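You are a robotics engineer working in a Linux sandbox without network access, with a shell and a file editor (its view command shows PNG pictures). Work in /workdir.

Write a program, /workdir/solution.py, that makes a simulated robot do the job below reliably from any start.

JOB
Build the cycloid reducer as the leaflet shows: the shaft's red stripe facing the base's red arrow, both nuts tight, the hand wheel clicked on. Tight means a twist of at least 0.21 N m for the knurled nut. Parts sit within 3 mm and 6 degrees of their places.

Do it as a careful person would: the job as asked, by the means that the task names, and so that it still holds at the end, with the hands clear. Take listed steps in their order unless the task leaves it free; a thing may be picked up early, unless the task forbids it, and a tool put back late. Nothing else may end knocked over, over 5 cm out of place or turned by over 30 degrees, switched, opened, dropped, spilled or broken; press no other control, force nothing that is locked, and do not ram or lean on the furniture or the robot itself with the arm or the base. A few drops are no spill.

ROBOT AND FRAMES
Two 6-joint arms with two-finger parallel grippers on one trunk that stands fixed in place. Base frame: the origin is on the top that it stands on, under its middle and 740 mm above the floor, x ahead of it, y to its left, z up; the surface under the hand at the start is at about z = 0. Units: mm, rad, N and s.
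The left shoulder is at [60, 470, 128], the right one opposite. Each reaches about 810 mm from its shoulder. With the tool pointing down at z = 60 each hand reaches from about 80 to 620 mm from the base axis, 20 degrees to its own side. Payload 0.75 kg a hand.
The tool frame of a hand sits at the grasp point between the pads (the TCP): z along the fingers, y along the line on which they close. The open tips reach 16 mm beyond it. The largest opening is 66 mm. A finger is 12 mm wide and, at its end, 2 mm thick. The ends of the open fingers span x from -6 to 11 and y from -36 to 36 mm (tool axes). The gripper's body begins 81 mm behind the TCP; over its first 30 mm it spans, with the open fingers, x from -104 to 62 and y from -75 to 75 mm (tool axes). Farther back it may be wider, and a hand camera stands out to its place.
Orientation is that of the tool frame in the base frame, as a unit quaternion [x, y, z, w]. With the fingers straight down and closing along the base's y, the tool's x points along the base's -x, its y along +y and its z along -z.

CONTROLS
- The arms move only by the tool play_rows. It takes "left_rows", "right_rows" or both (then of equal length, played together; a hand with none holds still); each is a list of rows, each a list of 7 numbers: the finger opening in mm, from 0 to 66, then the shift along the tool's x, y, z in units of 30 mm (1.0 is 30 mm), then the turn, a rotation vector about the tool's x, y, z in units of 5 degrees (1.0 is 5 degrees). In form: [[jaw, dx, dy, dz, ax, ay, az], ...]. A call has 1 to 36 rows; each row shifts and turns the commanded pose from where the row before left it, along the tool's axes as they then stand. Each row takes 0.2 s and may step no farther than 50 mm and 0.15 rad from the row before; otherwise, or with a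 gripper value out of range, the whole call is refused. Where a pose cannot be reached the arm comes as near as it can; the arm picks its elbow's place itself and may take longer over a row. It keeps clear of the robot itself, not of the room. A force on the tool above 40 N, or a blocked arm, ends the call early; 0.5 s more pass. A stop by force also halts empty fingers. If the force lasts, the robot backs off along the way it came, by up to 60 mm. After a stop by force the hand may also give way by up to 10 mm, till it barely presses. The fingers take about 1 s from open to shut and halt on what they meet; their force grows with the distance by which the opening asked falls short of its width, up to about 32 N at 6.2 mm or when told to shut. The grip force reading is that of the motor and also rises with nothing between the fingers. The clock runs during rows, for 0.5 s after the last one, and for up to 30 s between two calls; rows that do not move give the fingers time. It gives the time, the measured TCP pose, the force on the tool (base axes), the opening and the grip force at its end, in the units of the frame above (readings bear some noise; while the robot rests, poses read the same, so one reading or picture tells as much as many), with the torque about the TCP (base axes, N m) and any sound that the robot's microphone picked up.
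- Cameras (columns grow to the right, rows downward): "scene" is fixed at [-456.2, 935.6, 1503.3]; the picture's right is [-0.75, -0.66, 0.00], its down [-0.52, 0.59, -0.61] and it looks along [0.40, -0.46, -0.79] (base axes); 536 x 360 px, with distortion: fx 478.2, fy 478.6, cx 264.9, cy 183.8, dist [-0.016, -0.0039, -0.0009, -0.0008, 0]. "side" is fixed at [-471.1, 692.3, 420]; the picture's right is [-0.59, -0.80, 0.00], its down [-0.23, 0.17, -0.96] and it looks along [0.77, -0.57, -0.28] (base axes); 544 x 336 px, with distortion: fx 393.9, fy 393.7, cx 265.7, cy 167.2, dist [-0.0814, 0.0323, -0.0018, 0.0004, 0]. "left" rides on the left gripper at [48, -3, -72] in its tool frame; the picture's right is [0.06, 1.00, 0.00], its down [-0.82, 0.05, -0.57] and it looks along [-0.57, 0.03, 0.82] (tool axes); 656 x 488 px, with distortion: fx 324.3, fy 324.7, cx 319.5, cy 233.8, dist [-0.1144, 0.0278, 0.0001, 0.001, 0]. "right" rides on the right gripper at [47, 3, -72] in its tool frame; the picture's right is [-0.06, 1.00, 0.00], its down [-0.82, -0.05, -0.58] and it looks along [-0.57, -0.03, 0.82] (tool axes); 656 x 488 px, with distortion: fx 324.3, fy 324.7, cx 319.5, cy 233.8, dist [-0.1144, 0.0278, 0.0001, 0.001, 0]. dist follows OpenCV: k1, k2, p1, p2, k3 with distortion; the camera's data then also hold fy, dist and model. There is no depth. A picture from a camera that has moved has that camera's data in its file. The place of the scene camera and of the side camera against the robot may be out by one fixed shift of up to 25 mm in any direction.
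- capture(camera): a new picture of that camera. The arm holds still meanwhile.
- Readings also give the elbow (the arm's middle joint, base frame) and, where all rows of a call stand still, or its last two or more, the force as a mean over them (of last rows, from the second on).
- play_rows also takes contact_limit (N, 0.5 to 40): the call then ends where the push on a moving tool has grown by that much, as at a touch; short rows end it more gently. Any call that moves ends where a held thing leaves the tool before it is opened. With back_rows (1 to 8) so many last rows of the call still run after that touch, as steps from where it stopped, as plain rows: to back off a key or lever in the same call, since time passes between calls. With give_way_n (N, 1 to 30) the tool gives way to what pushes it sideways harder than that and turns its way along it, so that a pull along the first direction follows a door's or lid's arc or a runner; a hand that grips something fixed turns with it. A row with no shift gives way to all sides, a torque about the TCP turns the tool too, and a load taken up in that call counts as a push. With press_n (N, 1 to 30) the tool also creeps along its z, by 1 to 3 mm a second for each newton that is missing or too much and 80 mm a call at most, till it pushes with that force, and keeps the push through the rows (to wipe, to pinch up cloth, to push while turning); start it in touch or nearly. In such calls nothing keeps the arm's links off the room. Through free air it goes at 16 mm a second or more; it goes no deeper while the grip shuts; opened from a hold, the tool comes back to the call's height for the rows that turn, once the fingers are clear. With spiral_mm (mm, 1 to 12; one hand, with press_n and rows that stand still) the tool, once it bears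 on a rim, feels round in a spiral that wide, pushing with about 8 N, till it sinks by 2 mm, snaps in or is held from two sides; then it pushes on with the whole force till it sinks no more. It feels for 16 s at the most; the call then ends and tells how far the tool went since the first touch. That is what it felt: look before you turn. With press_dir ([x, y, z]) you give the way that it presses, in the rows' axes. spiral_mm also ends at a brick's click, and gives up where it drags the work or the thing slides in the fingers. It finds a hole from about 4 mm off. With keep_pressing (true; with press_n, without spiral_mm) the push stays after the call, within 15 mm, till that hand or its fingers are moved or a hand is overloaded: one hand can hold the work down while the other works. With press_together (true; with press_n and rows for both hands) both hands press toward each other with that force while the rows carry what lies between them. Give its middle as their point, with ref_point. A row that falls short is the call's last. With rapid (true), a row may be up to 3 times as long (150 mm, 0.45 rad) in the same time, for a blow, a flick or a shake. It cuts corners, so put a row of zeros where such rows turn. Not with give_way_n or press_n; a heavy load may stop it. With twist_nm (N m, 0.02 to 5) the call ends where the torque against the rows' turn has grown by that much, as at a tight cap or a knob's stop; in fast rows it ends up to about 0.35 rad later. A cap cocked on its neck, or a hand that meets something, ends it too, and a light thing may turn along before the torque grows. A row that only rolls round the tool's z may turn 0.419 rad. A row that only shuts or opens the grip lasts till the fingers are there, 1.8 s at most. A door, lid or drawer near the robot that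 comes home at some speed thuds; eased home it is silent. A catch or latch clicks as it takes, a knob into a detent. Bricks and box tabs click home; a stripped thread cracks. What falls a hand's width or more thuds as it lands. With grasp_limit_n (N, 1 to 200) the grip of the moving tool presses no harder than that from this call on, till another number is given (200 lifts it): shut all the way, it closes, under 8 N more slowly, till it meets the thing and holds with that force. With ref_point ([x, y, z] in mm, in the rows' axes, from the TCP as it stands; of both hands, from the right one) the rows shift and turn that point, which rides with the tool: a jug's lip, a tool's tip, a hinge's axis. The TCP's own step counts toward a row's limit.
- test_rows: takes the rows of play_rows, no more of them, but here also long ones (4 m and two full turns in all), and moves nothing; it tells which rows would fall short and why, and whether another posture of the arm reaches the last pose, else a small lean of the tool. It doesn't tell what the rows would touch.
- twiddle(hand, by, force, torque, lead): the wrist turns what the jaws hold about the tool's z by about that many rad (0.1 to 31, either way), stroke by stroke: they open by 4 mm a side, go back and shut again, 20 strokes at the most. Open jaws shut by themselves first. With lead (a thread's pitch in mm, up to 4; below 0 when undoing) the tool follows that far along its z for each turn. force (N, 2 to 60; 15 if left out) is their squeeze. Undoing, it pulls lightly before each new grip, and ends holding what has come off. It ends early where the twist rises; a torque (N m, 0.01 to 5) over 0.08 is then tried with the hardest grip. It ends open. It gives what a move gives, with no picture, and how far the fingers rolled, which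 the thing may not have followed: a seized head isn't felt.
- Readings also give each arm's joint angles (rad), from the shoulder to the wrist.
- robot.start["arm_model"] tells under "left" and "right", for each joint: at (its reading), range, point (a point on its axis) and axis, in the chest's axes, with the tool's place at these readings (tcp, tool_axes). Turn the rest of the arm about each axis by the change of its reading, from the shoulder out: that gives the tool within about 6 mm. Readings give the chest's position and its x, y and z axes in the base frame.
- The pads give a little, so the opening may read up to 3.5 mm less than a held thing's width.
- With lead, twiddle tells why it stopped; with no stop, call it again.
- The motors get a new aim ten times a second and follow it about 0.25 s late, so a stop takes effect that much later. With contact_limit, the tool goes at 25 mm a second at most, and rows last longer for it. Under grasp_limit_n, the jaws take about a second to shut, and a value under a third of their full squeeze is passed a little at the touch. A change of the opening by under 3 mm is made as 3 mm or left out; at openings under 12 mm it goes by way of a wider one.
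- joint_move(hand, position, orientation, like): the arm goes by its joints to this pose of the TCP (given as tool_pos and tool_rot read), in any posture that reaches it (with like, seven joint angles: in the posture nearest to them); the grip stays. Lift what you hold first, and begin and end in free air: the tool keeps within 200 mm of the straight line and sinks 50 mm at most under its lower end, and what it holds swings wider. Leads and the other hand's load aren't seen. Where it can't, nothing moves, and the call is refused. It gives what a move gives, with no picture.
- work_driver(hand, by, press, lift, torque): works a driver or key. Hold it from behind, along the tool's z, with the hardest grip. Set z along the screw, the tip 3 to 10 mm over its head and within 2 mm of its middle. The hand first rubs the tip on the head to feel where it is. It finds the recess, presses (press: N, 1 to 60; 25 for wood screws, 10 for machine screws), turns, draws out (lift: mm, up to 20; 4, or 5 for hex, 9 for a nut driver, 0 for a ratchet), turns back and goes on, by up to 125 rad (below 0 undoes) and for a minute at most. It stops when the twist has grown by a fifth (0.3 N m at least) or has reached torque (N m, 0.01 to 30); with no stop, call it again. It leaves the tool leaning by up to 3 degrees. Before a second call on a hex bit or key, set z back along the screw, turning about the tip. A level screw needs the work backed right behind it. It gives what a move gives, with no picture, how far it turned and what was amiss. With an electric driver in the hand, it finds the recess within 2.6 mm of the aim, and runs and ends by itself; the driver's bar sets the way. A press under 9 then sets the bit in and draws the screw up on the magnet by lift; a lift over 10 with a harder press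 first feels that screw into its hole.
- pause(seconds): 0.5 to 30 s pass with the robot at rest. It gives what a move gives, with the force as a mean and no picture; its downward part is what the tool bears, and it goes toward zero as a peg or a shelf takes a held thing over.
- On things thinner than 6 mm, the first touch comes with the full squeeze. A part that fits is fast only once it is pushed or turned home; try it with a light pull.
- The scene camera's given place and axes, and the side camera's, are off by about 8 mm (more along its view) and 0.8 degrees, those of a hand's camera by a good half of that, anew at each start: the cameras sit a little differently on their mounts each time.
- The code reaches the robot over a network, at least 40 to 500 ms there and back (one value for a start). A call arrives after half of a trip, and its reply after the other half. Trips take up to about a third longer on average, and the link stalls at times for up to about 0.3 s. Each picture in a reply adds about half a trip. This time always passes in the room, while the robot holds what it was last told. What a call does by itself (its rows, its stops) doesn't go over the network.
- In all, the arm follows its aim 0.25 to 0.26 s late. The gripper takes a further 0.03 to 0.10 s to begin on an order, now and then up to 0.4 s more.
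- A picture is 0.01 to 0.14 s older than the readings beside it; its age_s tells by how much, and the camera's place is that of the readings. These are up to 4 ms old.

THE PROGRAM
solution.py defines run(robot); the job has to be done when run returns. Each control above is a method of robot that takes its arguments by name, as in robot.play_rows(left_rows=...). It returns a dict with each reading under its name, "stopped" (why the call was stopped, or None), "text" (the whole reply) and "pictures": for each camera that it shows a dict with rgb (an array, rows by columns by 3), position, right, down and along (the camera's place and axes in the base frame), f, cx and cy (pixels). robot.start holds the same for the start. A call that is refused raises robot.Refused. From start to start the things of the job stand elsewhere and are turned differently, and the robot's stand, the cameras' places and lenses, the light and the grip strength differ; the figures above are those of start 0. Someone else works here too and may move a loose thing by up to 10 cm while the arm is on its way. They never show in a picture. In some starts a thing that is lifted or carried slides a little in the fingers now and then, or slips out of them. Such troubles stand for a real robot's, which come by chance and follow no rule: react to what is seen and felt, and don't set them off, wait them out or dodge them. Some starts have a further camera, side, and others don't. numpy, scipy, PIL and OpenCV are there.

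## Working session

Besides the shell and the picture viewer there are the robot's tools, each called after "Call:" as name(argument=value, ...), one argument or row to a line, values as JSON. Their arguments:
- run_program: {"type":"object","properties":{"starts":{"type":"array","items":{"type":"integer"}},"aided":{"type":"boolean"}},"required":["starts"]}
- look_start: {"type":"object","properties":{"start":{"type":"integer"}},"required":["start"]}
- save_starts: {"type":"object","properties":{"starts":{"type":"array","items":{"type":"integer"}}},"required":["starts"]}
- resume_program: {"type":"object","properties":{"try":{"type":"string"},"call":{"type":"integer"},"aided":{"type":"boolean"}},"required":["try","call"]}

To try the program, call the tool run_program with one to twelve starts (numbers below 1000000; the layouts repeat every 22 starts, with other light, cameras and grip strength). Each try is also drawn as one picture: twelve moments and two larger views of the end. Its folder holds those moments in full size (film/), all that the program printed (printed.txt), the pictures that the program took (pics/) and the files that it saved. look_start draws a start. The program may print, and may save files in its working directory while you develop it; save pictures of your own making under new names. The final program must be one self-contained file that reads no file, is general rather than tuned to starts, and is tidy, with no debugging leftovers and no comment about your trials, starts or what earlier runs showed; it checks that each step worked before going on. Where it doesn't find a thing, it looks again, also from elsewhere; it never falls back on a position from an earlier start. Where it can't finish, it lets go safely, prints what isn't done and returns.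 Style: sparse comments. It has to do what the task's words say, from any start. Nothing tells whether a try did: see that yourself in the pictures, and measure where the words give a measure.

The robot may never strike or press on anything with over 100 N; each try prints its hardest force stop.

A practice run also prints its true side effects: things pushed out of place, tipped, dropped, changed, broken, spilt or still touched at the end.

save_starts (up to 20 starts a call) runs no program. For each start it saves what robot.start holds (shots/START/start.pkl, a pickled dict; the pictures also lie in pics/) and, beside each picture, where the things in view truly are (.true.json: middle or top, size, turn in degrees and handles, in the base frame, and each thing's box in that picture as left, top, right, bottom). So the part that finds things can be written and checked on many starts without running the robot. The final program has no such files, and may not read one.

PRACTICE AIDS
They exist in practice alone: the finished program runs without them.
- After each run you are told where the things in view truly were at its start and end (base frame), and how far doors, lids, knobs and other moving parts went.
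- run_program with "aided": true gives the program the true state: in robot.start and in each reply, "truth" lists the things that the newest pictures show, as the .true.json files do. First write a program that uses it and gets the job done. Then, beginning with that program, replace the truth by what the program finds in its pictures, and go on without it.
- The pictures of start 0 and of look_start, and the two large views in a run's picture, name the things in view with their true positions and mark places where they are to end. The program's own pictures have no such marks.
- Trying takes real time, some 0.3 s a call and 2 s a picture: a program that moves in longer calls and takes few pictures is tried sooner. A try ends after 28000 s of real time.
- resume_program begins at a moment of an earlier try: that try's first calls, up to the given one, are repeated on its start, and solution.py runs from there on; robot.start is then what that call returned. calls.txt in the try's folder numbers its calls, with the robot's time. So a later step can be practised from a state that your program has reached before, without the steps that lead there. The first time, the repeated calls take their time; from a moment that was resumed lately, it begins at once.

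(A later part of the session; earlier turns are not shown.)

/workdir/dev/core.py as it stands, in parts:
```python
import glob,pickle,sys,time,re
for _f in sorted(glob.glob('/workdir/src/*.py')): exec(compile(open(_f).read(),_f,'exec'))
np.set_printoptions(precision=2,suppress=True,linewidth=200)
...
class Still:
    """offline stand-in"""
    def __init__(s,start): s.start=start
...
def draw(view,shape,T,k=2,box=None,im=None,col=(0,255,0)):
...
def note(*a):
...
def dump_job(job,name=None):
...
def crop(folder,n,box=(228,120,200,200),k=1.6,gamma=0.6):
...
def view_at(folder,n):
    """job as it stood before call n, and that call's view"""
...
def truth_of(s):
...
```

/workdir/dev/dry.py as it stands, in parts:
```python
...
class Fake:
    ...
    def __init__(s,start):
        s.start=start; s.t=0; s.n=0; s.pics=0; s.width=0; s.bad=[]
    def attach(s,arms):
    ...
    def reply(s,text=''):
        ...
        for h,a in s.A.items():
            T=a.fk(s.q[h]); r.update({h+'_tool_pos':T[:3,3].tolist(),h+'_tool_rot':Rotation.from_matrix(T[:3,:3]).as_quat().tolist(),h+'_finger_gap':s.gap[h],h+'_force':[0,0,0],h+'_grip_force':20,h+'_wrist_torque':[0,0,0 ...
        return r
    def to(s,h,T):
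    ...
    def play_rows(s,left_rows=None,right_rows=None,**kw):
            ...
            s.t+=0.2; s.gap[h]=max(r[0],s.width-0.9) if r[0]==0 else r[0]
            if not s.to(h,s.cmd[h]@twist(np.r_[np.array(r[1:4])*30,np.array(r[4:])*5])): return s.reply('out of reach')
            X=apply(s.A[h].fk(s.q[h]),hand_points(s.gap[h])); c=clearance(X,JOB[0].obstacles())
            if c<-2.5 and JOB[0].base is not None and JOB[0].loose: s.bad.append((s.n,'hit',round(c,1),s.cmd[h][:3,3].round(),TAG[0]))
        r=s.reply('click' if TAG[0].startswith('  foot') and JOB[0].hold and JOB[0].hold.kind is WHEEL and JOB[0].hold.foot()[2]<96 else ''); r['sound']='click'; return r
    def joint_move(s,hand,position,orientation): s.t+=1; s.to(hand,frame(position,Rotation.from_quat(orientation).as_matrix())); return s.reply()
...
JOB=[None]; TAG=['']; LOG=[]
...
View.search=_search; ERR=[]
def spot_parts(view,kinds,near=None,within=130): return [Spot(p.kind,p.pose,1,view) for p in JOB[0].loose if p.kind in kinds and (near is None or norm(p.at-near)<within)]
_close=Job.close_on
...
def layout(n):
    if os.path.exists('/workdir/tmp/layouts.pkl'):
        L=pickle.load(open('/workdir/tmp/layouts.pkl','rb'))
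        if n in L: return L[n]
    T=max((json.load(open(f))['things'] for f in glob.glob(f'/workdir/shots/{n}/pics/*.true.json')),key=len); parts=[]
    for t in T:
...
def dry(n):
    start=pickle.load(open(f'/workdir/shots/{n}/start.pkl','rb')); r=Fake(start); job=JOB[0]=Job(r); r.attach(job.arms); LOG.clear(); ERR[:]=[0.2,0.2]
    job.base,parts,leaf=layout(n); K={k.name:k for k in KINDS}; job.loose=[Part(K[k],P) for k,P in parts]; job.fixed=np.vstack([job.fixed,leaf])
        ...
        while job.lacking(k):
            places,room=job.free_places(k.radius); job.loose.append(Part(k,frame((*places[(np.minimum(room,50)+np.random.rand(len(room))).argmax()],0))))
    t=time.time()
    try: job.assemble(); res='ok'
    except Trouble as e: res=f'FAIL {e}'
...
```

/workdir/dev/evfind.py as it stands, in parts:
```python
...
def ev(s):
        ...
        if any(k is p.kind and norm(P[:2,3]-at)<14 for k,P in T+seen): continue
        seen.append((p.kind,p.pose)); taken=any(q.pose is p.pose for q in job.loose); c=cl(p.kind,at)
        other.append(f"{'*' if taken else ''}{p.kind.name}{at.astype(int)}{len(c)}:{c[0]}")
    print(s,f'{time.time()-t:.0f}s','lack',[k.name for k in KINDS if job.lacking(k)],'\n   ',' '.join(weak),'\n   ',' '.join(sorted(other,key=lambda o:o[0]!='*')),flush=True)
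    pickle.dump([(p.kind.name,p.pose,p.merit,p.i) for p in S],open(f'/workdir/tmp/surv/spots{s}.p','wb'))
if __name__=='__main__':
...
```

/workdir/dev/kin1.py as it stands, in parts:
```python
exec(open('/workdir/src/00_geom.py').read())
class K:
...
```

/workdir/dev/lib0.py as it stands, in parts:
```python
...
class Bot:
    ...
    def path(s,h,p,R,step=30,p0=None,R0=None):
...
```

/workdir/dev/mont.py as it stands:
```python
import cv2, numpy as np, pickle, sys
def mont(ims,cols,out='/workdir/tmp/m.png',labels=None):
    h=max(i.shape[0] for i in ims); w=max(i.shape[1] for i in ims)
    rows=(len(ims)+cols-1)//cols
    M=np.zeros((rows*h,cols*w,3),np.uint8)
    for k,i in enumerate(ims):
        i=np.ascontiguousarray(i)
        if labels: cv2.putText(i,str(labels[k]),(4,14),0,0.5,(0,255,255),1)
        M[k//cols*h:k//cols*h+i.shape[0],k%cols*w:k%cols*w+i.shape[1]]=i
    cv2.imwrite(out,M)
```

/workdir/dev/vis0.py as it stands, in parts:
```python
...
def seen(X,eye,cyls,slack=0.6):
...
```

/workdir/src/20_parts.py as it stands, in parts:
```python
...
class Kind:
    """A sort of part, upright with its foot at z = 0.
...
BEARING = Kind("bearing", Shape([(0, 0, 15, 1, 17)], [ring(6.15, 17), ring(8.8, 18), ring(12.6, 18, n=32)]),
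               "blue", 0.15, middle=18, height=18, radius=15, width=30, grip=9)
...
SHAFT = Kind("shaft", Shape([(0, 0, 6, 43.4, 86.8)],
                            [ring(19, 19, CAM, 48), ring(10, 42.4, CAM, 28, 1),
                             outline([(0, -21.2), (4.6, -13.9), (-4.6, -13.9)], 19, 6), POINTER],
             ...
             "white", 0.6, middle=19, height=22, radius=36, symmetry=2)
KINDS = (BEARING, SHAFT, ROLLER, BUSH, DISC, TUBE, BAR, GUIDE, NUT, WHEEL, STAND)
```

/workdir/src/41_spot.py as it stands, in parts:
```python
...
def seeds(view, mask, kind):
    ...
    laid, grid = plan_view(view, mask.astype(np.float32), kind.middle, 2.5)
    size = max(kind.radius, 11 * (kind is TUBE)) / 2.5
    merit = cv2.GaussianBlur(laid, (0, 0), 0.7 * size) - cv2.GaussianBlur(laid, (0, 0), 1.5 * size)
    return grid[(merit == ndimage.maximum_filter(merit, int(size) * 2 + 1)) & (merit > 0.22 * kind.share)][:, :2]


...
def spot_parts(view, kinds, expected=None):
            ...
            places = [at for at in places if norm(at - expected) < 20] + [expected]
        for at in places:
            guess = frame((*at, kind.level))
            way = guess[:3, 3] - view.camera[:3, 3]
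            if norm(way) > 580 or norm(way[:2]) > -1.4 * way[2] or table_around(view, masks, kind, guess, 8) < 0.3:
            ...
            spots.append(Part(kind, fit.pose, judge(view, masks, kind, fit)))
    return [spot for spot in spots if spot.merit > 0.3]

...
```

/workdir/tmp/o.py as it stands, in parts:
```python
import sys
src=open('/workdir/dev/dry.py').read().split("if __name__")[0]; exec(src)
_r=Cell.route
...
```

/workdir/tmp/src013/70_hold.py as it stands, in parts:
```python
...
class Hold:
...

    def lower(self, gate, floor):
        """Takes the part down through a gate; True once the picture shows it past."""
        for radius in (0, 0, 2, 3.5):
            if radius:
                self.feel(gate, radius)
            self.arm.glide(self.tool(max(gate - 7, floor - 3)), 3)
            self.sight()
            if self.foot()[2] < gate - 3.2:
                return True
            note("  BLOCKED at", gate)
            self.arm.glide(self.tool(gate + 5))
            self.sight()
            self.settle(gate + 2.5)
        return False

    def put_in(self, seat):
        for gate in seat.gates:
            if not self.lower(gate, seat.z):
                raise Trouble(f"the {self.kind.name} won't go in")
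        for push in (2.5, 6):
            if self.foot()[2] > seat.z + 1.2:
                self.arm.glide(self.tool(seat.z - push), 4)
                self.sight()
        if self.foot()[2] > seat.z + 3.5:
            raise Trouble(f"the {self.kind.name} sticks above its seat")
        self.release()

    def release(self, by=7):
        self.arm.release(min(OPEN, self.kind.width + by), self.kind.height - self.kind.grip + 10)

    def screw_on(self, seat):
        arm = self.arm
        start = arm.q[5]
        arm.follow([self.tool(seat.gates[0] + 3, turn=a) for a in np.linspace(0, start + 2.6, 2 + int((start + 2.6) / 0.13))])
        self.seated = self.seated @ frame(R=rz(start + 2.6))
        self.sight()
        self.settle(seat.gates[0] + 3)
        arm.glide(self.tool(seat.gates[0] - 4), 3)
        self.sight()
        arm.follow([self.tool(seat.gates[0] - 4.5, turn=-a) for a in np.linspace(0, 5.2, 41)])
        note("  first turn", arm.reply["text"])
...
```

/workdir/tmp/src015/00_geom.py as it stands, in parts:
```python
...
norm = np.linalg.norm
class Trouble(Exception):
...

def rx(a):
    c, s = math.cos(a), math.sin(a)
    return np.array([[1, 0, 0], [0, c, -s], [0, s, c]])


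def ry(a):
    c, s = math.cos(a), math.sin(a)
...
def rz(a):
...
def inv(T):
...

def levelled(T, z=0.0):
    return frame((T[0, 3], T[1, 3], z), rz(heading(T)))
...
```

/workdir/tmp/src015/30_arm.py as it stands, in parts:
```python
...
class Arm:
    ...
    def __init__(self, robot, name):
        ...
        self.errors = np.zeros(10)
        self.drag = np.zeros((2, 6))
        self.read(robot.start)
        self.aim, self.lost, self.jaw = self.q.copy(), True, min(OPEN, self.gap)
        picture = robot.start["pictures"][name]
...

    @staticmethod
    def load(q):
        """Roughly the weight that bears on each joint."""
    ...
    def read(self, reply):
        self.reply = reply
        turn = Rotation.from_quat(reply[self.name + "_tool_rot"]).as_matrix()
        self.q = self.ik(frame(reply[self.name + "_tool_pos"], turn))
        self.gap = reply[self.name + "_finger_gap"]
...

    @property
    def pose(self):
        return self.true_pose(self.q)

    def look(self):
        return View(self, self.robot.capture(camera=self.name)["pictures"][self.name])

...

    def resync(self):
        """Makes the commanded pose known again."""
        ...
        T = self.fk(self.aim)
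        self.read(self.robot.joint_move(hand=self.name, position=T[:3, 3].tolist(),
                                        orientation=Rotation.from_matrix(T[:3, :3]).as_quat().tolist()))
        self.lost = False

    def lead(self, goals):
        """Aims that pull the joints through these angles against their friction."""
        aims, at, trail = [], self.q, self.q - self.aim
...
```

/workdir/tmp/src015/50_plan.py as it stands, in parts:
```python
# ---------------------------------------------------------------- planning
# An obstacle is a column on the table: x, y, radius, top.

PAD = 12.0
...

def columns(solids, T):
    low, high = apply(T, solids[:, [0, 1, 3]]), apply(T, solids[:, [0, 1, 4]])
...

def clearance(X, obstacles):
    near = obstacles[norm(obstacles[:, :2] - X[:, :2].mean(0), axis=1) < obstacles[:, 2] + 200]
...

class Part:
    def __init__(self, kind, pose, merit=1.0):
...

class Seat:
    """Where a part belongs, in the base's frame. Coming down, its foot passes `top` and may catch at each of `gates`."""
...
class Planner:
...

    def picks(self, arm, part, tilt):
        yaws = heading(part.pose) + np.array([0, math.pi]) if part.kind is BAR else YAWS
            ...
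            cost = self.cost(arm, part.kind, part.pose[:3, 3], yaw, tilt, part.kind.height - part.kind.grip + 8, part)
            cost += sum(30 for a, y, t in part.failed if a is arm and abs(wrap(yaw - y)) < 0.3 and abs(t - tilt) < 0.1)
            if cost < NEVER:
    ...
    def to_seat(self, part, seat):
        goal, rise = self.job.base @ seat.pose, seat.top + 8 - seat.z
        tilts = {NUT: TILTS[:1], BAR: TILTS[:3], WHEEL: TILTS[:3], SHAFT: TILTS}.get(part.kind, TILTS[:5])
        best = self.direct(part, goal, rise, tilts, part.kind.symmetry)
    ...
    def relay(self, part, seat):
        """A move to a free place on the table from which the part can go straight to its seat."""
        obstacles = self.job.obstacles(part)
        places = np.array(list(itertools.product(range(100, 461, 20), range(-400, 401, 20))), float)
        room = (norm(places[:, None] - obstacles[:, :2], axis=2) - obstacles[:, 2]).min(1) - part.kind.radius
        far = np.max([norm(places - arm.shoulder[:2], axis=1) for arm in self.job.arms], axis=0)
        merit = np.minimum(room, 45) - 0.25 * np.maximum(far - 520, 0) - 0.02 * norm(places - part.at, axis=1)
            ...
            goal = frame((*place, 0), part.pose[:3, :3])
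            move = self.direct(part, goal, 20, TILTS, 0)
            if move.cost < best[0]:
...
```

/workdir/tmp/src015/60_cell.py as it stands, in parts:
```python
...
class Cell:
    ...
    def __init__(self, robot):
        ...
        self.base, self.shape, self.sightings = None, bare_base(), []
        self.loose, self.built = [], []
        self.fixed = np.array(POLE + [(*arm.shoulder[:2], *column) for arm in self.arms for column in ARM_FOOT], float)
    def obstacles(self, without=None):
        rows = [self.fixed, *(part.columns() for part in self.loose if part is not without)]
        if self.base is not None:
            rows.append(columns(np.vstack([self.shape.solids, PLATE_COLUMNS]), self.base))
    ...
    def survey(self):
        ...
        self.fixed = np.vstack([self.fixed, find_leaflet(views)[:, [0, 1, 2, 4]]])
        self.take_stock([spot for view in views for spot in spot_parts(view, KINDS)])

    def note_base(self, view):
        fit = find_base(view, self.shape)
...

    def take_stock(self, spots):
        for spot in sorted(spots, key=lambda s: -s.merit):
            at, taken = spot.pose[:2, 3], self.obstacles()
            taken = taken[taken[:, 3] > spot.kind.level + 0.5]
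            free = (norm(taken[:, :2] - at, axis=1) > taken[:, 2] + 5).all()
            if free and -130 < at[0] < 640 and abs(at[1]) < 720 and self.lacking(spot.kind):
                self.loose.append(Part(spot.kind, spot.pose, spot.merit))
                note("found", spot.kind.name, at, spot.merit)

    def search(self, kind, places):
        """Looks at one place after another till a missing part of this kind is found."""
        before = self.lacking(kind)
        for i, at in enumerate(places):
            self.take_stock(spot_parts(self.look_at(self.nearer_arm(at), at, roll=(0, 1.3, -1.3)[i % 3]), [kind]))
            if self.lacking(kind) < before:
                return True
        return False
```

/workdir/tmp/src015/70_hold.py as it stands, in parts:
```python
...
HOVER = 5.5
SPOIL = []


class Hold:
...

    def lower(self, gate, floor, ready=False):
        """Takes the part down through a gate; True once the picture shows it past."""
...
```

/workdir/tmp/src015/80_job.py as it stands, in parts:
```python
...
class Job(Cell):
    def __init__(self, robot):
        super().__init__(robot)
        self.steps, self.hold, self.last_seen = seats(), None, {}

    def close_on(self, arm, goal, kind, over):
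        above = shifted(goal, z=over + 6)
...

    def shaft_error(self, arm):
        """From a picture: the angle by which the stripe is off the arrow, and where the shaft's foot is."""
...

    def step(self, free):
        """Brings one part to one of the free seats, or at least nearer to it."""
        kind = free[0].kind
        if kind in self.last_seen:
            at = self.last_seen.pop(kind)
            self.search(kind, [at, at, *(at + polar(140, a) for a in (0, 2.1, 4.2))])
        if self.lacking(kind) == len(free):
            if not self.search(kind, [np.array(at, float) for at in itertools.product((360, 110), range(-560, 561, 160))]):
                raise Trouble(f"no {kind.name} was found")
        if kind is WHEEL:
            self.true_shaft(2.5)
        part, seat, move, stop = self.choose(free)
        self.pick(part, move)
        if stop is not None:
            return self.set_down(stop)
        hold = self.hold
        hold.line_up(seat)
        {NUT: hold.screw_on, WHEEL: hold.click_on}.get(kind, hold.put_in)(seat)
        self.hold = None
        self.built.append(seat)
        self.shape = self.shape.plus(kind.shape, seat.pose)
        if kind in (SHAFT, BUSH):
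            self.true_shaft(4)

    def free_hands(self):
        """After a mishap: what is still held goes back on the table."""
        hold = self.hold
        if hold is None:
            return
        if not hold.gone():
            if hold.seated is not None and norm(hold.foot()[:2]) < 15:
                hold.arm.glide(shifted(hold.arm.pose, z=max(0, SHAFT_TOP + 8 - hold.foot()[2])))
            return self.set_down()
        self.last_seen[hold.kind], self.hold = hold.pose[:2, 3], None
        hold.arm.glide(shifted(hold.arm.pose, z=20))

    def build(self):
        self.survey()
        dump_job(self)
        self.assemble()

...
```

View /workdir/tmp/m.png

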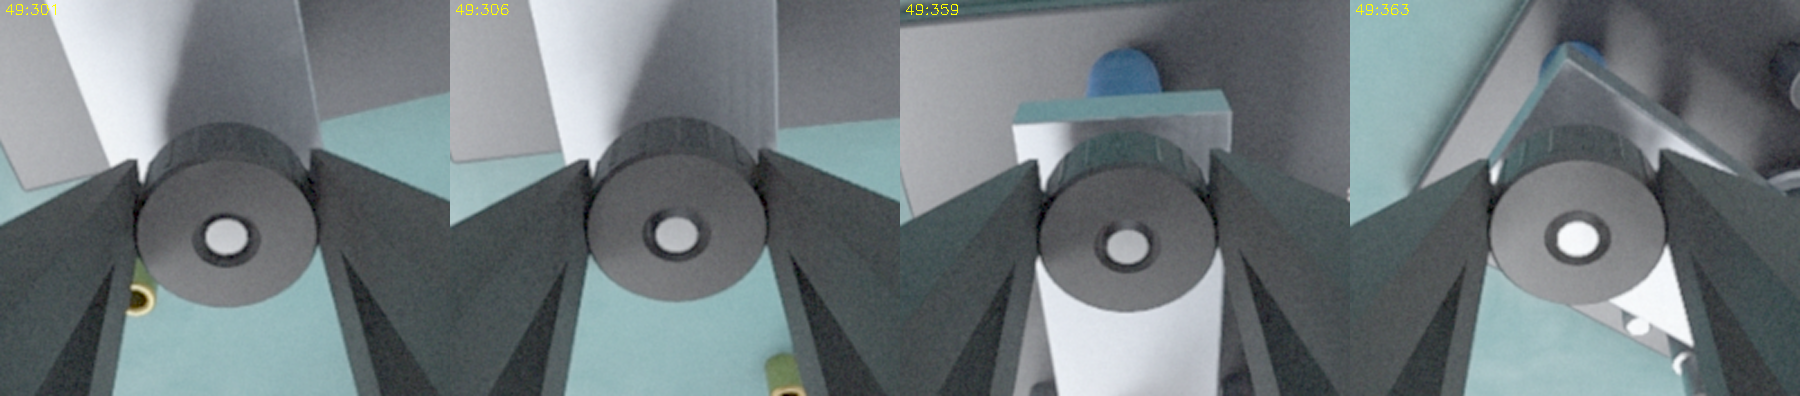

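```bash
cd /workdir; python3 - <<'E'
def sub(p,*pairs):
    p='/workdir/src/'+p; s=open(p).read()
    for a,b in pairs:
        assert s.count(a)==1,(p,a,s.count(a))
        s=s.replace(a,b)
    open(p,'w').write(s)
sub('00_geom.py',('''def rx(a):
    c, s = math.cos(a), math.sin(a)
    return np.array([[1, 0, 0], [0, c, -s], [0, s, c]])


''',''))
sub('20_parts.py',('''KINDS = (BEARING, SHAFT, ROLLER, BUSH, DISC, TUBE, BAR, GUIDE, NUT, WHEEL, STAND)
''','''REST = Kind("bar's rest", Shape(plain=[(x, 0, 25, 0, 20 if abs(x) == 48 else 12) for x in range(-48, 49, 16)]),
            "white", 0, middle=12, height=20, radius=75, count=0)
KINDS = (BEARING, SHAFT, ROLLER, BUSH, DISC, TUBE, BAR, GUIDE, NUT, WHEEL, STAND)


def columns(solids, T):
    """Posed solids as obstacles: columns on the table with x, y, radius and top."""
    high = apply(T, solids[:, [0, 1, 4]])
    return np.c_[high[:, :2], solids[:, 2], high[:, 2] + 1]


class Part:
    """A loose thing on the table."""

    def __init__(self, kind, pose, merit=1.0):
        self.kind, self.pose, self.merit = kind, pose, merit
        self.checked, self.tried = False, []

    @property
    def at(self):
        return self.pose[:2, 3]

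    def columns(self):
        return columns(self.kind.shape.solids, self.pose)
'''))
s=open('/workdir/src/50_plan.py').read()
sub('50_plan.py',(s[s.index('def columns'):s.index('def clearance')],''),(s[s.index('class Part'):s.index('class Seat')],''),
 ('# An obstacle is a column on the table: x, y, radius, top.\n',''),('part.failed','part.tried'),
 ('{NUT: TILTS[:1], BAR: TILTS[:3], WHEEL: TILTS[:3], SHAFT: TILTS}','{NUT: TILTS[:1], BAR: TILTS, SHAFT: TILTS}'),
 ('''        obstacles = self.job.obstacles(part)
        places = np.array(list(itertools.product(range(100, 461, 20), range(-400, 401, 20))), float)
        room = (norm(places[:, None] - obstacles[:, :2], axis=2) - obstacles[:, 2]).min(1) - part.kind.radius
''','''        places, room = self.job.free_places(part)
'''))
sub('41_spot.py',('''    size = max(kind.radius, 11 * (kind is TUBE)) / 2.5
    merit = cv2.GaussianBlur(laid, (0, 0), 0.7 * size) - cv2.GaussianBlur(laid, (0, 0), 1.5 * size)
    return grid[(merit == ndimage.maximum_filter(merit, int(size) * 2 + 1)) & (merit > 0.22 * kind.share)][:, :2]
''','''    size = kind.radius / 2.5
    dense = cv2.GaussianBlur(laid, (0, 0), 0.7 * size)
    if kind is TUBE:
        labels, count = ndimage.label(dense > 0.3)
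        return [grid[labels == i][:, :2].mean(0) for i in range(1, count + 1)]
    merit = dense - cv2.GaussianBlur(laid, (0, 0), 1.5 * size)
    return grid[(merit == ndimage.maximum_filter(merit, int(size) * 2 + 1)) & (merit > 0.22 * kind.share)][:, :2]
'''),('''        for at in places:
            guess = frame((*at, kind.level))
''','''        for at, level in itertools.product(places, {kind.level, 0}):
            guess = frame((*at, level))
'''),('if spot.merit > 0.3]','if spot.merit > 0.45]'))
sub('30_arm.py',('''        self.reply = reply
''','''        self.reply = reply
        self.snaps += any(sound in str(reply.get("heard")) for sound in ("snap", "click"))
'''),('''        self.drag = np.zeros((2, 6))
''','''        self.drag = np.zeros((2, 6))
        self.snaps = 0
'''),('''    def look(self):''','''    @property
    def torque(self):
        """N m against a clockwise turn, seen from above."""
        return self.reply[self.name + "_wrist_torque"][2]

    def look(self):'''),
('''        self.read(self.robot.joint_move(hand=self.name, position=T[:3, 3].tolist(),
                                        orientation=Rotation.from_matrix(T[:3, :3]).as_quat().tolist()))
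''','''        try:
            self.read(self.robot.joint_move(hand=self.name, position=T[:3, 3].tolist(),
                                            orientation=Rotation.from_matrix(T[:3, :3]).as_quat().tolist()))
        except self.robot.Refused:
            self.aim = self.q.copy()
'''),('''    def resync(self):''','''    def shove(self, rows):
        """Drives straight down against what it touches, till the robot's force limit ends the move."""
        self.send([[self.jaw, *(-0.2 * self.pose[2, :3]), 0, 0, 0]] * rows)
        self.lost = True

    def resync(self):'''))
s=open('/workdir/src/60_cell.py').read()
sub('60_cell.py',('''        rows = [self.fixed, *(part.columns() for part in self.loose if part is not without)]
''','''        """Columns for all that stands on the table, apart from one part and what it rests on."""
        ignored = REST if without is not None and without.kind is BAR else None
        rows = [self.fixed, *(part.columns() for part in self.loose if part is not without and part.kind is not ignored)]
'''),('''    @staticmethod
    def outward''','''    def free_places(self, part):
        """Places on the table, and the room that a part would have round it at each."""
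        obstacles = self.obstacles(part if part.kind is not BAR else None)
        places = np.array(list(itertools.product(range(100, 461, 20), range(-500, 501, 20))), float)
        return places, np.min([(norm(places[:, None] + own[:2] - part.at - obstacles[:, :2], axis=2) - obstacles[:, 2]).min(1) - own[2]
                               for own in part.columns()], axis=0)

    @staticmethod
    def outward'''),
('''        self.take_stock([spot for view in views for spot in spot_parts(view, KINDS)])
''','''        self.take_stock([spot for view in views for spot in spot_parts(view, KINDS)])
        self.search(KINDS[:-1], EVERYWHERE)
'''),
('''POLE = ''','''EVERYWHERE = [np.array([x, y], float) for x in (360, 90) for y in range(-560, 561, 160)]
POLE = '''),
(s[s.index('    def take_stock'):],'''    def take_stock(self, spots):
        for spot in sorted(spots, key=lambda s: -s.merit):
            taken = self.obstacles(spot)
            free = (norm(taken[:, :2] - spot.at, axis=1) > taken[:, 2] + 5).all()
            if free and spot.merit > 0.55 and -130 < spot.at[0] < 640 and abs(spot.at[1]) < 720 and self.lacking(spot.kind) > 0:
                self.loose.append(spot)
                note("found", spot.kind.name, spot.at, spot.merit)

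    def search(self, kinds, places):
        """Looks at one place after another, each time from another side, while parts of these kinds are missing."""
        for at in places:
            missing = [kind for kind in kinds if self.lacking(kind)]
            if missing:
                self.looks += 1
                self.take_stock(spot_parts(self.look_at(self.nearer_arm(at), at, roll=(1.3, 0, -1.3)[self.looks % 3]), missing))
'''),('''        self.loose, self.built = [], []''','''        self.loose, self.built, self.looks = [], [], 0'''))
s=open('/workdir/src/70_hold.py').read()
sub('70_hold.py',('SPOIL = []\n','TIGHT = 0.32\n'),(s[s.index('    def lower'):],'''    def lower(self, gate, floor):
        """Takes the part down through a gate, till the picture shows it past."""
        for attempt in range(6):
            self.hover(gate)
            self.arm.dip(self.held[:3, 3], self.base[2, 3] + max(gate - 7, floor - 3))
            self.sight()
            if self.foot()[2] > gate - 3.2 and attempt % 2 == 0:
                note("  BLOCKED at", gate)
                self.arm.press(8, spiral_mm=4)
                note("  spiral", self.arm.reply["text"][-300:])
                self.sight()
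            if self.foot()[2] < gate - 3.2:
                return
            note("  STILL BLOCKED at", gate)
            self.arm.glide(shifted(self.arm.pose, z=HOVER))
            self.sight()
        raise Trouble(f"the {self.kind.name} won't go in")

    def release(self, by=7):
        above_tips = apply(self.pose, (0, 0, self.kind.height))[2] - apply(self.arm.pose, (0, 0, 16))[2]
        self.arm.release(min(OPEN, self.kind.width + by), above_tips + 12)

    def put_in(self, seat):
        for push in (2.5, 6):
            if self.foot()[2] > seat.z + 1.2:
                self.arm.glide(self.tool(seat.z - push), 4)
                self.sight()
        if self.foot()[2] > seat.z + 3:
            note("  HIGH")
            self.arm.press(8, spiral_mm=2)
            self.sight()
        if self.foot()[2] > seat.z + 3.5:
            raise Trouble(f"the {self.kind.name} sticks above its seat")
        self.release()
        return True

    def roll_range(self):
        """The ends of the last joint's free travel from where it stands."""
        arm, hull, rolls = self.arm, hand_points(36), np.arange(-2.75, 2.76, 0.25)
        here = abs(rolls - arm.q[5]).argmin()
        free = [clearance(apply(arm.true_pose(np.r_[arm.q[:5], a]), hull), self.cell.fixed) > 4 or a == rolls[here] for a in rolls]
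        stretches = ndimage.label(free)[0]
        return rolls[stretches == stretches[here]][[0, -1]]

    def regrip(self, roll, height):
        """Opens round the nut and rolls back, the fingertips at this height."""
        arm, nut = self.arm, frame(self.pose[:3, 3], self.base[:3, :3])
        arm.grip(36)
        arm.roll(roll, 0.4, 36)
        tips = frame((*nut[:2, 3], self.base[2, 3] + height), downward(heading(arm.pose) + math.pi))
        arm.settle(tips @ frame((0, 0, -16)), within=1.5, height=2.5, yaw=5, tries=2)
        self.held = inv(arm.pose) @ nut
        self.held[1, 3] = 0

    def tighten(self, end):
        """Turns on by small steps till the twist is reached or the fingers slip; gives the twist that was read."""
        arm, torques = self.arm, [0]
        while torques[-1] < TIGHT and len(torques) < 12 and arm.q[5] < end:
            arm.roll((arm.q if arm.lost else arm.aim)[5] + 0.045, 0.1, 0)
            torques.append(arm.torque)
        note("  tighten", torques)
        return max(torques)

    def screw_on(self, seat):
        arm, heights = self.arm, [self.foot()[2]]
        first, last = self.roll_range()
        arm.glide(self.tool(heights[0] - 2))
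        while len(heights) < 5 or heights[-5] - heights[-1] > 0.25 * (last - first):
            ran = arm.roll(last - 0.25, 0.12 if heights[-1] < seat.z + 2.7 else 0.4, 0, twist_nm=0.3)
            note("  stroke", ran, arm.q[5], arm.torque, arm.reply.get("heard"))
            binds = not ran or arm.torque > 0.15
            self.sight()
            heights.append(self.foot()[2])
            if binds and heights[-1] < seat.z + 3.5 and self.tighten(last + 0.1) > (0.25 if ran else TIGHT - 0.03):
                arm.grip(36)
                self.release(8)
                return True
            self.regrip(first, seat.z + 7)
            if heights[-1] > seat.z + 6 and heights[-2] - heights[-1] < 0.4:
                arm.grip(0)
                arm.glide(shifted(arm.pose, z=-3))
        arm.grip(0)
        if heights[-1] > seat.z + 7:
            raise Trouble("the nut's thread does not catch")
        self.release(8)
        return False

    def click_on(self, seat):
        """Presses the wheel down in the fingers; if that makes no snap, presses on its top with the fingertips."""
        arm, snaps = self.arm, self.arm.snaps
        arm.glide(self.tool(self.foot()[2]))
        for force in (10, 20, 30):
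            if arm.snaps == snaps and self.tool(seat.z)[2, 3] - arm.pose[2, 3] < 5:
                arm.press(force, 6)
                note("  press", force, arm.reply[arm.name + "_force"], arm.reply.get("heard"), self.foot())
        self.sight()
        self.release()
        if arm.snaps > snaps:
            return True
        top = frame(apply(self.base, (0, 0, seat.z + WHEEL.height)), arm.pose[:3, :3]) @ frame((0, 0, -16))
        for rows in (0, 5, 8):
            arm.glide(shifted(top, z=8), jaw=0)
            arm.settle(top, above=8, height=4)
            arm.press(30, 10)
            if rows and arm.snaps == snaps:
                arm.shove(rows)
            note("  push", rows, arm.reply[arm.name + "_force"], arm.reply.get("heard"), arm.pose[:3, 3] - top[:3, 3])
            arm.glide(shifted(arm.pose, z=15))
            if arm.snaps > snaps:
                return True
        return False

    def install(self, seat):
        """Fits the part and lets go; False if it is in place but could not be made fast."""
        self.line_up(seat)
        for gate in seat.gates:
            self.lower(gate, seat.z)
        return {NUT: self.screw_on, WHEEL: self.click_on}.get(self.kind, self.put_in)(seat)
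'''))
s=open('/workdir/src/80_job.py').read()
sub('80_job.py',(s[s.index('    def pick'):s.index('    def shaft_error')],'''    def look_closely(self, part, move):
        """Updates a part's pose from just over its grasp."""
        arm, kind = move.arm, part.kind
        goal = shifted(grasp_pose(kind, part.pose[:3, 3], move.yaw, move.tilt), z=kind.height - kind.grip + 30)
        out_of_sight = (kind.height + 30) * math.sin(move.tilt) + min(kind.radius, 46) - 32
        further = shifted(goal, *polar(-max(0, out_of_sight), move.yaw))
        if pose_cost(arm, further, hand_points(OPEN), self.obstacles(), 0) < 20:
            goal = further
        self.travel(arm, goal, OPEN)
        view = self.look(arm)
        spots = [spot for spot in spot_parts(view, [kind], part.at) if norm(spot.at - part.at) < 22]
        if not spots:
            self.loose.remove(part)
            self.last_seen[kind] = part.at
            raise Trouble(f"the {kind.name} is not where it was")
        spread = (3, 3, 1.2, 0, 0, 5 if kind.symmetry else 0)
        fit = view.fit(kind.shape, max(spots, key=lambda s: s.merit).pose, spread, (3, 2, 2))
        note("pick", kind.name, arm.name, np.degrees([move.yaw, move.tilt]), "off", fit.pose[:3, 3] - part.pose[:3, 3], "score", fit.score, max(s.merit for s in spots))
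        part.pose = fit.pose

    def pick(self, part, move):
        """Takes a part; False if it stands so differently that the move has to be planned anew."""
        arm, kind, planned, checked = move.arm, part.kind, part.pose, part.checked
        self.look_closely(part, move)
        part.checked = True
        turned = wrap(heading(part.pose) - heading(planned), 2 * math.pi / kind.symmetry) if kind.symmetry else 0
        if not checked and (norm(part.at - planned[:2, 3]) > 8 or abs(turned) > 0.3):
            note("REPLAN")
            return False
        part.tried.append((arm, move.yaw, move.tilt))
        self.close_on(arm, grasp_pose(kind, part.pose[:3, 3], move.yaw + turned * (kind is BAR), move.tilt), kind, kind.height - kind.grip)
        held = inv(arm.pose) @ part.pose
        held[1, 3] = 0
        self.loose.remove(part)
        if kind is BAR and part.pose[2, 3] > 6:
            self.loose.append(Part(REST, levelled(part.pose)))
        self.hold = Hold(self, arm, kind, held)
        return True

    def set_down(self, goal=None):
        """Stands the held part on the table: at the goal, or else on a free place near the hand."""
        hold, arm = self.hold, self.hold.arm
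        if goal is None:
            places, room = self.free_places(Part(hold.kind, levelled(hold.pose)))
            far = norm(places - arm.shoulder[:2], axis=1)
            merit = np.minimum(room, 45) - 0.05 * norm(places - arm.pose[:2, 3], axis=1) - np.maximum(abs(far - 400) - 130, 0)
            goal = frame((*places[merit.argmax()], 0), rz(heading(hold.pose)))
        goal = goal @ frame(R=rz(hold.best_turn(goal, 20, 2 * (hold.kind is BAR))[0]))
        self.travel(arm, shifted(goal @ inv(hold.held), z=14), load=hold.load)
        if hold.gone():
            raise Trouble(f"the {hold.kind.name} slipped out of the fingers")
        hold.sight_part(self.look(arm))
        arm.glide(shifted(goal @ inv(hold.held), z=1), 3)
        arm.press(2, 5)
        note("  set down", hold.pose[:3, 3] - goal[:3, 3], arm.reply[arm.name + "_force"])
        self.loose.append(Part(hold.kind, levelled(hold.pose)))
        hold.release(12)
        self.hold = None

'''),(s[s.index('    def step'):],'''    def step(self, free):
        """Brings one part to one of the free seats, or at least nearer to it."""
        kind = free[0].kind
        if kind in self.last_seen:
            at = self.last_seen.pop(kind)
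            self.search([kind], [at, at, *(at + polar(140, a) for a in (0, 2.1, 4.2))])
        if self.lacking(kind) == len(free):
            self.search([kind], EVERYWHERE)
        if self.lacking(kind) == len(free):
            raise Trouble(f"no {kind.name} was found")
        if kind is WHEEL:
            self.true_shaft(2.5)
        elif kind is ROLLER and len(free) == kind.count or kind is DISC:
            self.true_shaft(4)
        part, seat, move, stop = self.choose(free)
        if not self.pick(part, move):
            return
        if stop is not None:
            return self.set_down(stop)
        if not self.hold.install(seat):
            print(f"The {kind.name} is in its place but could not be made fast.")
        self.hold = None
        self.built.append(seat)
        self.shape = self.shape.plus(kind.shape, seat.pose)

    def free_hands(self):
        """After a mishap: what is still held goes back on the table."""
        hold = self.hold
        if hold is None:
            return
        if not hold.gone():
            if hold.seated is not None and norm(hold.foot()[:2]) < 15:
                hold.arm.glide(shifted(hold.arm.pose, z=max(0, SHAFT_TOP + 8 - hold.foot()[2])))
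            return self.set_down()
        self.last_seen[hold.kind], self.hold = hold.pose[:2, 3], None
        hold.arm.glide(shifted(hold.arm.pose, z=20))

    def open_seats(self):
        """The seats that the current step of the leaflet still has to fill."""
        return next(filter(None, ([seat for seat in step if seat not in self.built] for step in self.steps)), [])

    def assemble(self):
        mishaps, done = [], 0
        while self.open_seats():
            try:
                self.free_hands()
                self.step(self.open_seats())
                mishaps.append(None)
            except self.mishaps as trouble:
                note("TROUBLE", trouble)
                mishaps.append(str(trouble))
                if mishaps.count(str(trouble)) > 3:
                    raise
            if len(self.built) > done:
                mishaps, done = [], len(self.built)
            elif len(mishaps) > 12:
                raise Trouble(f"the {self.open_seats()[0].kind.name} could not be brought to its place")
            dump_job(self)

    def withdraw(self):
        """Sets down what is held and takes both hands clear."""
        for action in (self.free_hands, *(lambda arm=arm: self.park(arm) for arm in self.arms)):
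            for _ in range(3):
                try:
                    action()
                    break
                except self.mishaps as trouble:
                    print(f"While withdrawing: {trouble}.")


def run(robot):
    job = Job(robot)
    try:
        job.survey()
        dump_job(job)
        job.assemble()
    except job.mishaps as trouble:
        left = [step[0].kind.name for step in job.steps if any(seat not in job.built for seat in step)]
        print(f"Not finished: {trouble}. Not fitted: {', '.join(left)}.")
    job.withdraw()
'''),('''seats(), None, {}
''','''seats(), None, {}
        self.mishaps = (Trouble, robot.Refused, np.linalg.LinAlgError)
'''))
E
grep -n "rx(\|lean(\|\.failed" src/*.py dev/*.py | cut -c1-120
```

```text
src/00_geom.py:69:def lean(T):
```

```bash
cd /workdir; cat > dev/sub.py <<'E'
def sub(p,*pairs):
    p=p if p.startswith('/') else '/workdir/src/'+p; s=open(p).read()
    for a,b in pairs:
        assert s.count(a)==1,(p,a,s.count(a))
        s=s.replace(a,b)
    open(p,'w').write(s)
def src(p): return open('/workdir/src/'+p).read()
def span(p,a,b=None):
    s=src(p); i=s.index(a); return s[i:s.index(b,i)] if b else s[i:]
E
python3 - <<'E'
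exec(open('/workdir/dev/sub.py').read())
sub('00_geom.py',(span('00_geom.py','def lean','def levelled'),''))
sub('50_plan.py',('self.direct(part, goal, 20, TILTS, 0)','self.direct(part, goal, 20, TILTS, 2 * (part.kind is BAR))'))
sub('70_hold.py',('> (0.25 if ran else TIGHT - 0.03)','> 0.25'),('len(torques) < 12','len(torques) < 16'),('+ 0.045, 0.1','+ 0.03, 0.1'))
sub('/workdir/dev/dry.py',
("""            if not s.to(h,""","""            H=JOB[0].hold
            if H and H.kind is NUT and H.seated is not None and r[0]==0 and not any(r[1:6]) and r[6]>0 and H.foot()[2]<83:
                s.nut[H]=s.nut.get(H,80)-r[6]*5/360*1.25
                if s.nut[H]<72:
                    s.nut[H]=72; s.tq=0.33
                    if 'twist_nm' in kw: x=s.reply(); x['stopped']='twist'; s.cmd[h]=s.A[h].fk(s.q[h]); return x
            elif r[0]>0: s.tq=0
            if not s.to(h,"""),
("r=s.reply('click' if TAG[0].startswith('  foot') and JOB[0].hold and JOB[0].hold.kind is WHEEL and JOB[0].hold.foot()[2]<96 else ''); r['sound']='click'; return r","r=s.reply(); r['heard']='snap' if kw.get('press_n')==30 and (JOB[0].hold.arm.jaw==0) and (np.random.rand()<.5) else None; return r"),
("_wrist_torque':[0,0,0]","_wrist_torque':[0,0,s.tq]"),("s.bad=[]","s.bad=[]; s.nut={}; s.tq=0"),
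("def spot_parts(view,kinds,near=None,within=130): return [Spot(p.kind,p.pose,1,view) for p in JOB[0].loose if p.kind in kinds and (near is None or norm(p.at-near)<within)]",
"""def spot_parts(view,kinds,near=None): return [Part(p.kind,p.pose,1) for p in JOB[0].loose if p.kind in kinds and (near is None or norm(p.at-near)<9)]
_sp=Hold.sight_part
def sight_part(s,view):
    _sp(s,view); z=s.cell.robot.nut.get(s)
    if z: s.held=inv(s.arm.pose)@shifted(s.pose,z=z-s.foot()[2])
Hold.sight_part=sight_part"""),
("job.free_places(k.radius)","job.free_places(Part(k,frame()))"),("ERR[:]=[0.2,0.2]","ERR[:]=[0.2,0,0,0.2,0,0.2]"),
("job.assemble(); res","job.assemble(); job.withdraw(); res"))
sub('/workdir/dev/evfind.py',("    pickle.dump([(p.kind.name,p.pose,p.merit,p.i) for p in S],open(f'/workdir/tmp/surv/spots{s}.p','wb'))","    pickle.dump((job.base,[(p.kind.name,p.pose) for p in job.loose],job.fixed[13:]),open(f'/workdir/tmp/surv/layout{s%22}.p','wb'))"),
("        seen.append((p.kind,p.pose));","        if p.merit<0.55 and not any(q is p for q in job.loose): continue\n        seen.append((p.kind,p.pose));"))
s=open('/workdir/dev/dry.py').read()
sub('/workdir/dev/dry.py',(s[s.index("    if os.path.exists('/workdir/tmp/layouts.pkl')"):s.index("    T=max((json")],"    if os.path.exists(f'/workdir/tmp/surv/layout{n}.p'): return pickle.load(open(f'/workdir/tmp/surv/layout{n}.p','rb'))\n"))
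E
python3 dev/evfind.py
```

```text
multiprocessing.pool.RemoteTraceback: 
"""
Traceback (most recent call last):
  File "/workdir/dev/evfind.py", line 5, in ev
    job,V=survey_of(s); t=time.time()
          ~~~~~~~~~^^^
  File "<string>", line 154, in survey_of
  File "/workdir/src/80_job.py", line 8, in __init__
    self.mishaps = (Trouble, robot.Refused, np.linalg.LinAlgError)
                             ^^^^^^^^^^^^^
AttributeError: 'Still' object has no attribute 'Refused'
"""

The above exception was the direct cause of the following exception:

Traceback (most recent call last):
  File "/workdir/dev/evfind.py", line 28, in <module>
    import multiprocessing as mp; mp.Pool(2).map(ev,L,1)
                                  ~~~~~~~~~~~~~~^^^^^^^^
AttributeError: 'Still' object has no attribute 'Refused'
```

```bash
cd /workdir; sed -i 's/    """offline stand-in"""/    """offline stand-in"""\n    class Refused(Exception): pass/' dev/core.py; python3 dev/evfind.py
```

```text
23 35s lack [] 
    shaft[147  33][0.7, 0.66, 0.47] turn 10 roller[ 176 -631][0.97] 
    *stand[349  59]6:1.0 *nut[ 258 -498]2:0.96 *guide[433 -33]3:0.93 *wheel[103 150]4:0.88 *nut[ 188 -459]1:0.85 bush[203 -32]1:0.67 nut[142 319]3:0.6 nut[142  34]2:0.58
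22 37s lack [] 
    shaft[ 56 114][0.89, 0.84, 0.48] turn -2 
    *stand[351 260]5:1.0 *nut[185 -81]4:0.96 *nut[  60 -319]2:0.94 *wheel[203 249]6:0.87 *roller[  74 -178]3:0.77 nut[125 277]3:0.77 bush[185 -74]1:0.59
26 34s lack [] 
    shaft[440 145][0.81, 0.78, 0.77, 0.63] turn -0 roller[ 498 -436][0.88] disc[ 39 231][0.83] 
    *stand[351  61]4:1.0 *nut[ 424 -284]5:0.97 *nut[ 230 -499]2:0.9 *guide[191  28]4:0.9 *wheel[282 175]4:0.89 nut[393 -98]5:0.77 nut[441 140]4:0.56
25 39s lack [] 
    shaft[135 175][0.76, 0.76, 0.7, 0.69] turn 1 roller[ 190 -444][0.81] bush[-9 90][0.95] 
    *nut[ 188 -172]4:1.0 *stand[293 217]4:1.0 *nut[ 28 -80]3:0.97 *guide[ 66 122]2:0.9 *wheel[433 467]2:0.81 nut[-10  90]1:0.65 bush[ 77 318]1:0.58 bush[125 175]2:0.57
27 36s lack [] 
    shaft[372 168][0.78, 0.71, 0.6] turn 0 
    *nut[ 328 -546]2:0.94 *stand[350 112]4:0.92 *nut[ 198 -364]4:0.9 *guide[360  -4]4:0.88 *wheel[256 299]4:0.83 nut[251  66]6:0.62
31 34s lack [] 
    shaft[300 312][0.78, 0.78, 0.72] turn -1 MISS disc[410 446][0.89] MISS tube[205 342][0.95, 0.94, 0.92] 
    *stand[356 258]5:1.0 *nut[ 217 -229]4:0.99 *tube[211 328]4:0.97 *nut[ 443 -288]5:0.97 *guide[420 219]6:0.93 *disc[418 431]2:0.9 *wheel[199 565]1:0.74 nut[153 -68]3:0.74 bush[ 76 310]1:0.7 shaft[309 298]4:0.78
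32 37s lack [] 
    shaft[267 283][0.77, 0.77, 0.68, 0.68] turn -0 
    *stand[344 265]5:1.0 *nut[ 419 -276]5:0.96 *nut[  77 -175]4:0.94 *wheel[177 409]4:0.9 *guide[474 403]2:0.79 bush[155 304]1:0.62 nut[287 448]2:0.58
36 36s lack [] 
    shaft[ -8 330][0.7] turn -6 
    *stand[350 262]5:1.0 *nut[ 252 -152]5:0.98 *nut[401  -8]4:0.96 *wheel[192 316]4:0.88 *guide[219 404]3:0.75 nut[105 331]2:0.61
42 33s lack [] 
    shaft[409 -35][0.75, 0.74, 0.72, 0.68] turn -3 roller[ 175 -478][0.81] bush[441  28][0.97] 
    *stand[352  67]5:1.0 *nut[ 433 -252]6:0.99 *nut[ 367 -530]2:0.97 *wheel[137 116]4:0.91 *guide[137 311]4:0.84 nut[444  36]3:0.56
39 34s lack [] 
    shaft[425 265][0.81, 0.8, 0.78, 0.77] turn -15 
    *stand[349  63]6:1.0 *nut[ 203 -268]5:0.97 *nut[ 235 -383]4:0.96 *wheel[267 348]4:0.84 *guide[116 281]2:0.82 nut[516 156]4:0.73
49 46s lack [] 
    shaft[372 168][0.76, 0.71, 0.59] turn -1 tube[448 413][0.96] 
    *stand[349 111]4:1.0 *nut[ 198 -363]4:0.96 *nut[ 329 -548]2:0.93 *wheel[255 296]4:0.88 *guide[360  -5]8:0.87 nut[252  60]7:0.61
44 49s lack [] 
    shaft[ 56 114][0.67, 0.62, 0.51, 0.51] turn -2 
    *stand[352 264]8:1.0 *roller[  76 -175]3:0.98 *nut[187 -77]6:0.97 *nut[  63 -316]2:0.92 *wheel[204 250]8:0.85 nut[127 282]3:0.63 nut[ 60 121]3:0.58
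52 50s lack [] 
    shaft[360 118][0.91, 0.84, 0.8, 0.76] turn -5 tube[-44 144][0.9] 
    *stand[297 217]5:1.0 *nut[ 356 -196]5:0.96 *guide[390 275]6:0.93 *nut[   8 -289]2:0.92 *wheel[ 59 100]3:0.9 nut[125 257]7:0.77 nut[365 117]5:0.67
57 50s lack [] 
    shaft[ 55 212][0.74, 0.71] turn 0 
    *stand[349 265]8:1.0 *nut[170 -92]5:0.97 *nut[239 -90]8:0.94 *guide[418 104]5:0.92 *wheel[276 511]2:0.79 bush[ 57 217]2:0.58 nut[149 277]3:0.56
61 48s lack [] 
    shaft[425 265][0.76, 0.76, 0.75, 0.7] turn 11 
    *stand[351  68]6:1.0 *nut[ 204 -263]7:0.97 *nut[ 238 -382]6:0.92 *guide[112 285]2:0.89 *wheel[264 350]4:0.83 nut[510 159]4:0.63
65 46s lack [] 
    shaft[370 168][0.7, 0.69, 0.63, 0.5] turn 0 roller[ 210 -488][0.84] 
    *stand[352  66]7:1.0 *nut[ 195 -273]7:0.97 *nut[ 148 -331]3:0.94 *guide[ 122 -114]4:0.88 *wheel[459 189]6:0.87 bush[ 116 -233]2:0.7 nut[ 115 -237]1:0.64 nut[176 130]4:0.64
```

```bash
cd /workdir; (OMP_NUM_THREADS=1 OPENBLAS_NUM_THREADS=1 python3 dev/dry.py $(seq 0 21) > tmp/d1.txt 2>&1 &); cat > tmp/a.py <<'E'
import os; os.environ['OMP_NUM_THREADS']=os.environ['OPENBLAS_NUM_THREADS']='1'
exec(open('/workdir/dev/core.py').read())
K={k.name:k for k in KINDS}
for f in sorted(glob.glob('runs/01[35]_*')):
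    out=[]
    for l in open(f+'/notes.txt'):
        m=re.match(r'\[(\d+)\] (pick (\w+)|TROUBLE the (\w+) is not where)',l)
        if not m: continue
        n=int(m[1]); k=K[m[3] or m[4]]
        job,v=view_at(f,n)
        c=[p for p in job.loose if p.kind is k]
        tip=apply(v.tool,(0,0,16))[:2]
        at=min((p.at for p in c),key=lambda a:norm(a-tip)) if c else tip
        if norm(at-tip)>25: at=tip
        S=[s for s in spot_parts(v,[k],at) if norm(s.at-at)<22]
        b=max(S,key=lambda s:s.merit) if S else None
        extra=''
        if b and k in (SHAFT,BAR):
            T=[P for kk,P in truth_of(int(f.split('start')[1])) if kk is k][0]; extra=f'(t{math.degrees(wrap(heading(b.pose)-heading(T),2*math.pi/k.symmetry)):.0f} z{b.pose[2,3]:.0f})'
        out.append(f"{'!' if m[4] else ''}{k.name[:2]}{b.merit if b else 0:.2f}{extra}"+(f'[{n}]' if not b or b.merit<0.65 else ''))
    print(f[5:],' '.join(out),flush=True)
E
python3 tmp/a.py
```

```text
Traceback (most recent call last):
  File "/workdir/tmp/a.py", line 10, in <module>
    job,v=view_at(f,n)
          ~~~~~~~^^^^^
  File "<string>", line 126, in view_at
  File "/workdir/src/30_arm.py", line 72, in read
    self.snaps += any(sound in str(reply.get("heard")) for sound in ("snap", "click"))
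    ^^^^^^^^^^
AttributeError: 'Arm' object has no attribute 'snaps'
```

```bash
cd /workdir; echo "Arm.snaps=0; Cell.looks=0; Part.checked=False" >> dev/core.py; python3 tmp/a.py; cat tmp/d1.txt
```

```text
013_start44 be0.87 be0.93
013_start49 be0.83 !sh0.79(t-0 z1) sh0.77(t-1 z1) ro0.83 ro0.88 ro0.88 ro0.87 ro0.83 ro0.83 ro0.83 ro0.82 bu0.95 di0.78 tu0.97 tu0.96 ba0.72(t-1 z12) gu0.89 nu0.78 nu0.86 wh0.66
013_start52 be0.86 sh0.66(t0 z-0) ro0.83 ro0.86 ro0.83 ro0.83 ro0.84 ro0.92 ro0.84 ro0.94 bu0.90 di0.82 tu0.87 tu0.89 ba0.74(t1 z12) gu0.94 nu0.81 !nu0.00[509]
013_start57 be0.88 sh0.72(t2 z-1) ro0.83 ro0.83 ro0.73 ro0.86 ro0.87 ro0.81 ro0.94 ro0.90 ro0.87 bu0.87 di0.83 tu0.80 tu0.91
013_start61 be0.86 sh0.82(t1 z-1) ro0.84 ro0.94 ro0.84 ro0.87 ro0.81 ro0.90 !ro0.00[218] ro0.79 ro0.74 ro0.79 bu1.00 di0.86 di0.86 tu0.89 tu0.95 ba0.71(t0 z12) gu0.82 gu0.86 nu0.79 nu0.83 wh0.56[559] wh0.60[574]
013_start65 !be0.00[34] be0.86 sh0.76(t-1 z1) sh0.76(t-6 z1) ro0.89 ro0.92 ro0.89 ro0.90 ro0.86 ro0.90 ro0.86 ro0.87 bu0.95 di0.68 tu0.92 tu0.91 tu0.91 ba0.77(t-0 z13)
015_start49 be0.81 !sh0.66(t1 z1) !sh0.85(t-0 z1) sh0.80(t0 z1) tu0.95 tu0.91 ba0.76(t-1 z12) gu0.86 nu0.78 nu0.84 wh0.71
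015_start61 be0.87 sh0.72(t-0 z-1) !sh0.00[114]
```

```bash
cd /workdir; cat > tmp/a.py <<'E'
exec(open('/workdir/dev/core.py').read())
ims=[]; items=[]
n49=[int(re.match(r'\[(\d+)',l)[1]) for l in open('runs/013_start49/notes.txt') if 'pick wheel' in l][0]
for f,n in (('runs/013_start61',559),('runs/013_start61',574),('runs/015_start49',372),('runs/013_start49',n49)):
    job,v=view_at(f,n); at=[p.at for p in job.loose if p.kind is WHEEL][0]
    b=max(spot_parts(v,[WHEEL],at),key=lambda s:s.merit)
    uv=v.pixels(apply(b.pose,[[0,0,18]]))[0]; x,y=np.clip(uv-75,0,(500,330)).astype(int)
    a=crop(f,n,(x,y,150,150),3,0.7); c=draw(v,WHEEL.shape,b.pose,3)[y*3:y*3+450,x*3:x*3+450]
    ims.append(np.vstack([a,c]))
mont(ims,4)
mont([crop('runs/015_start49',n,(180,90,280,260),1.6,0.7) for n in (377,382,391,402)],4,'/workdir/tmp/m2.png')
E
python3 tmp/a.py; cat tmp/d1.txt
```

```text
(no output)
```

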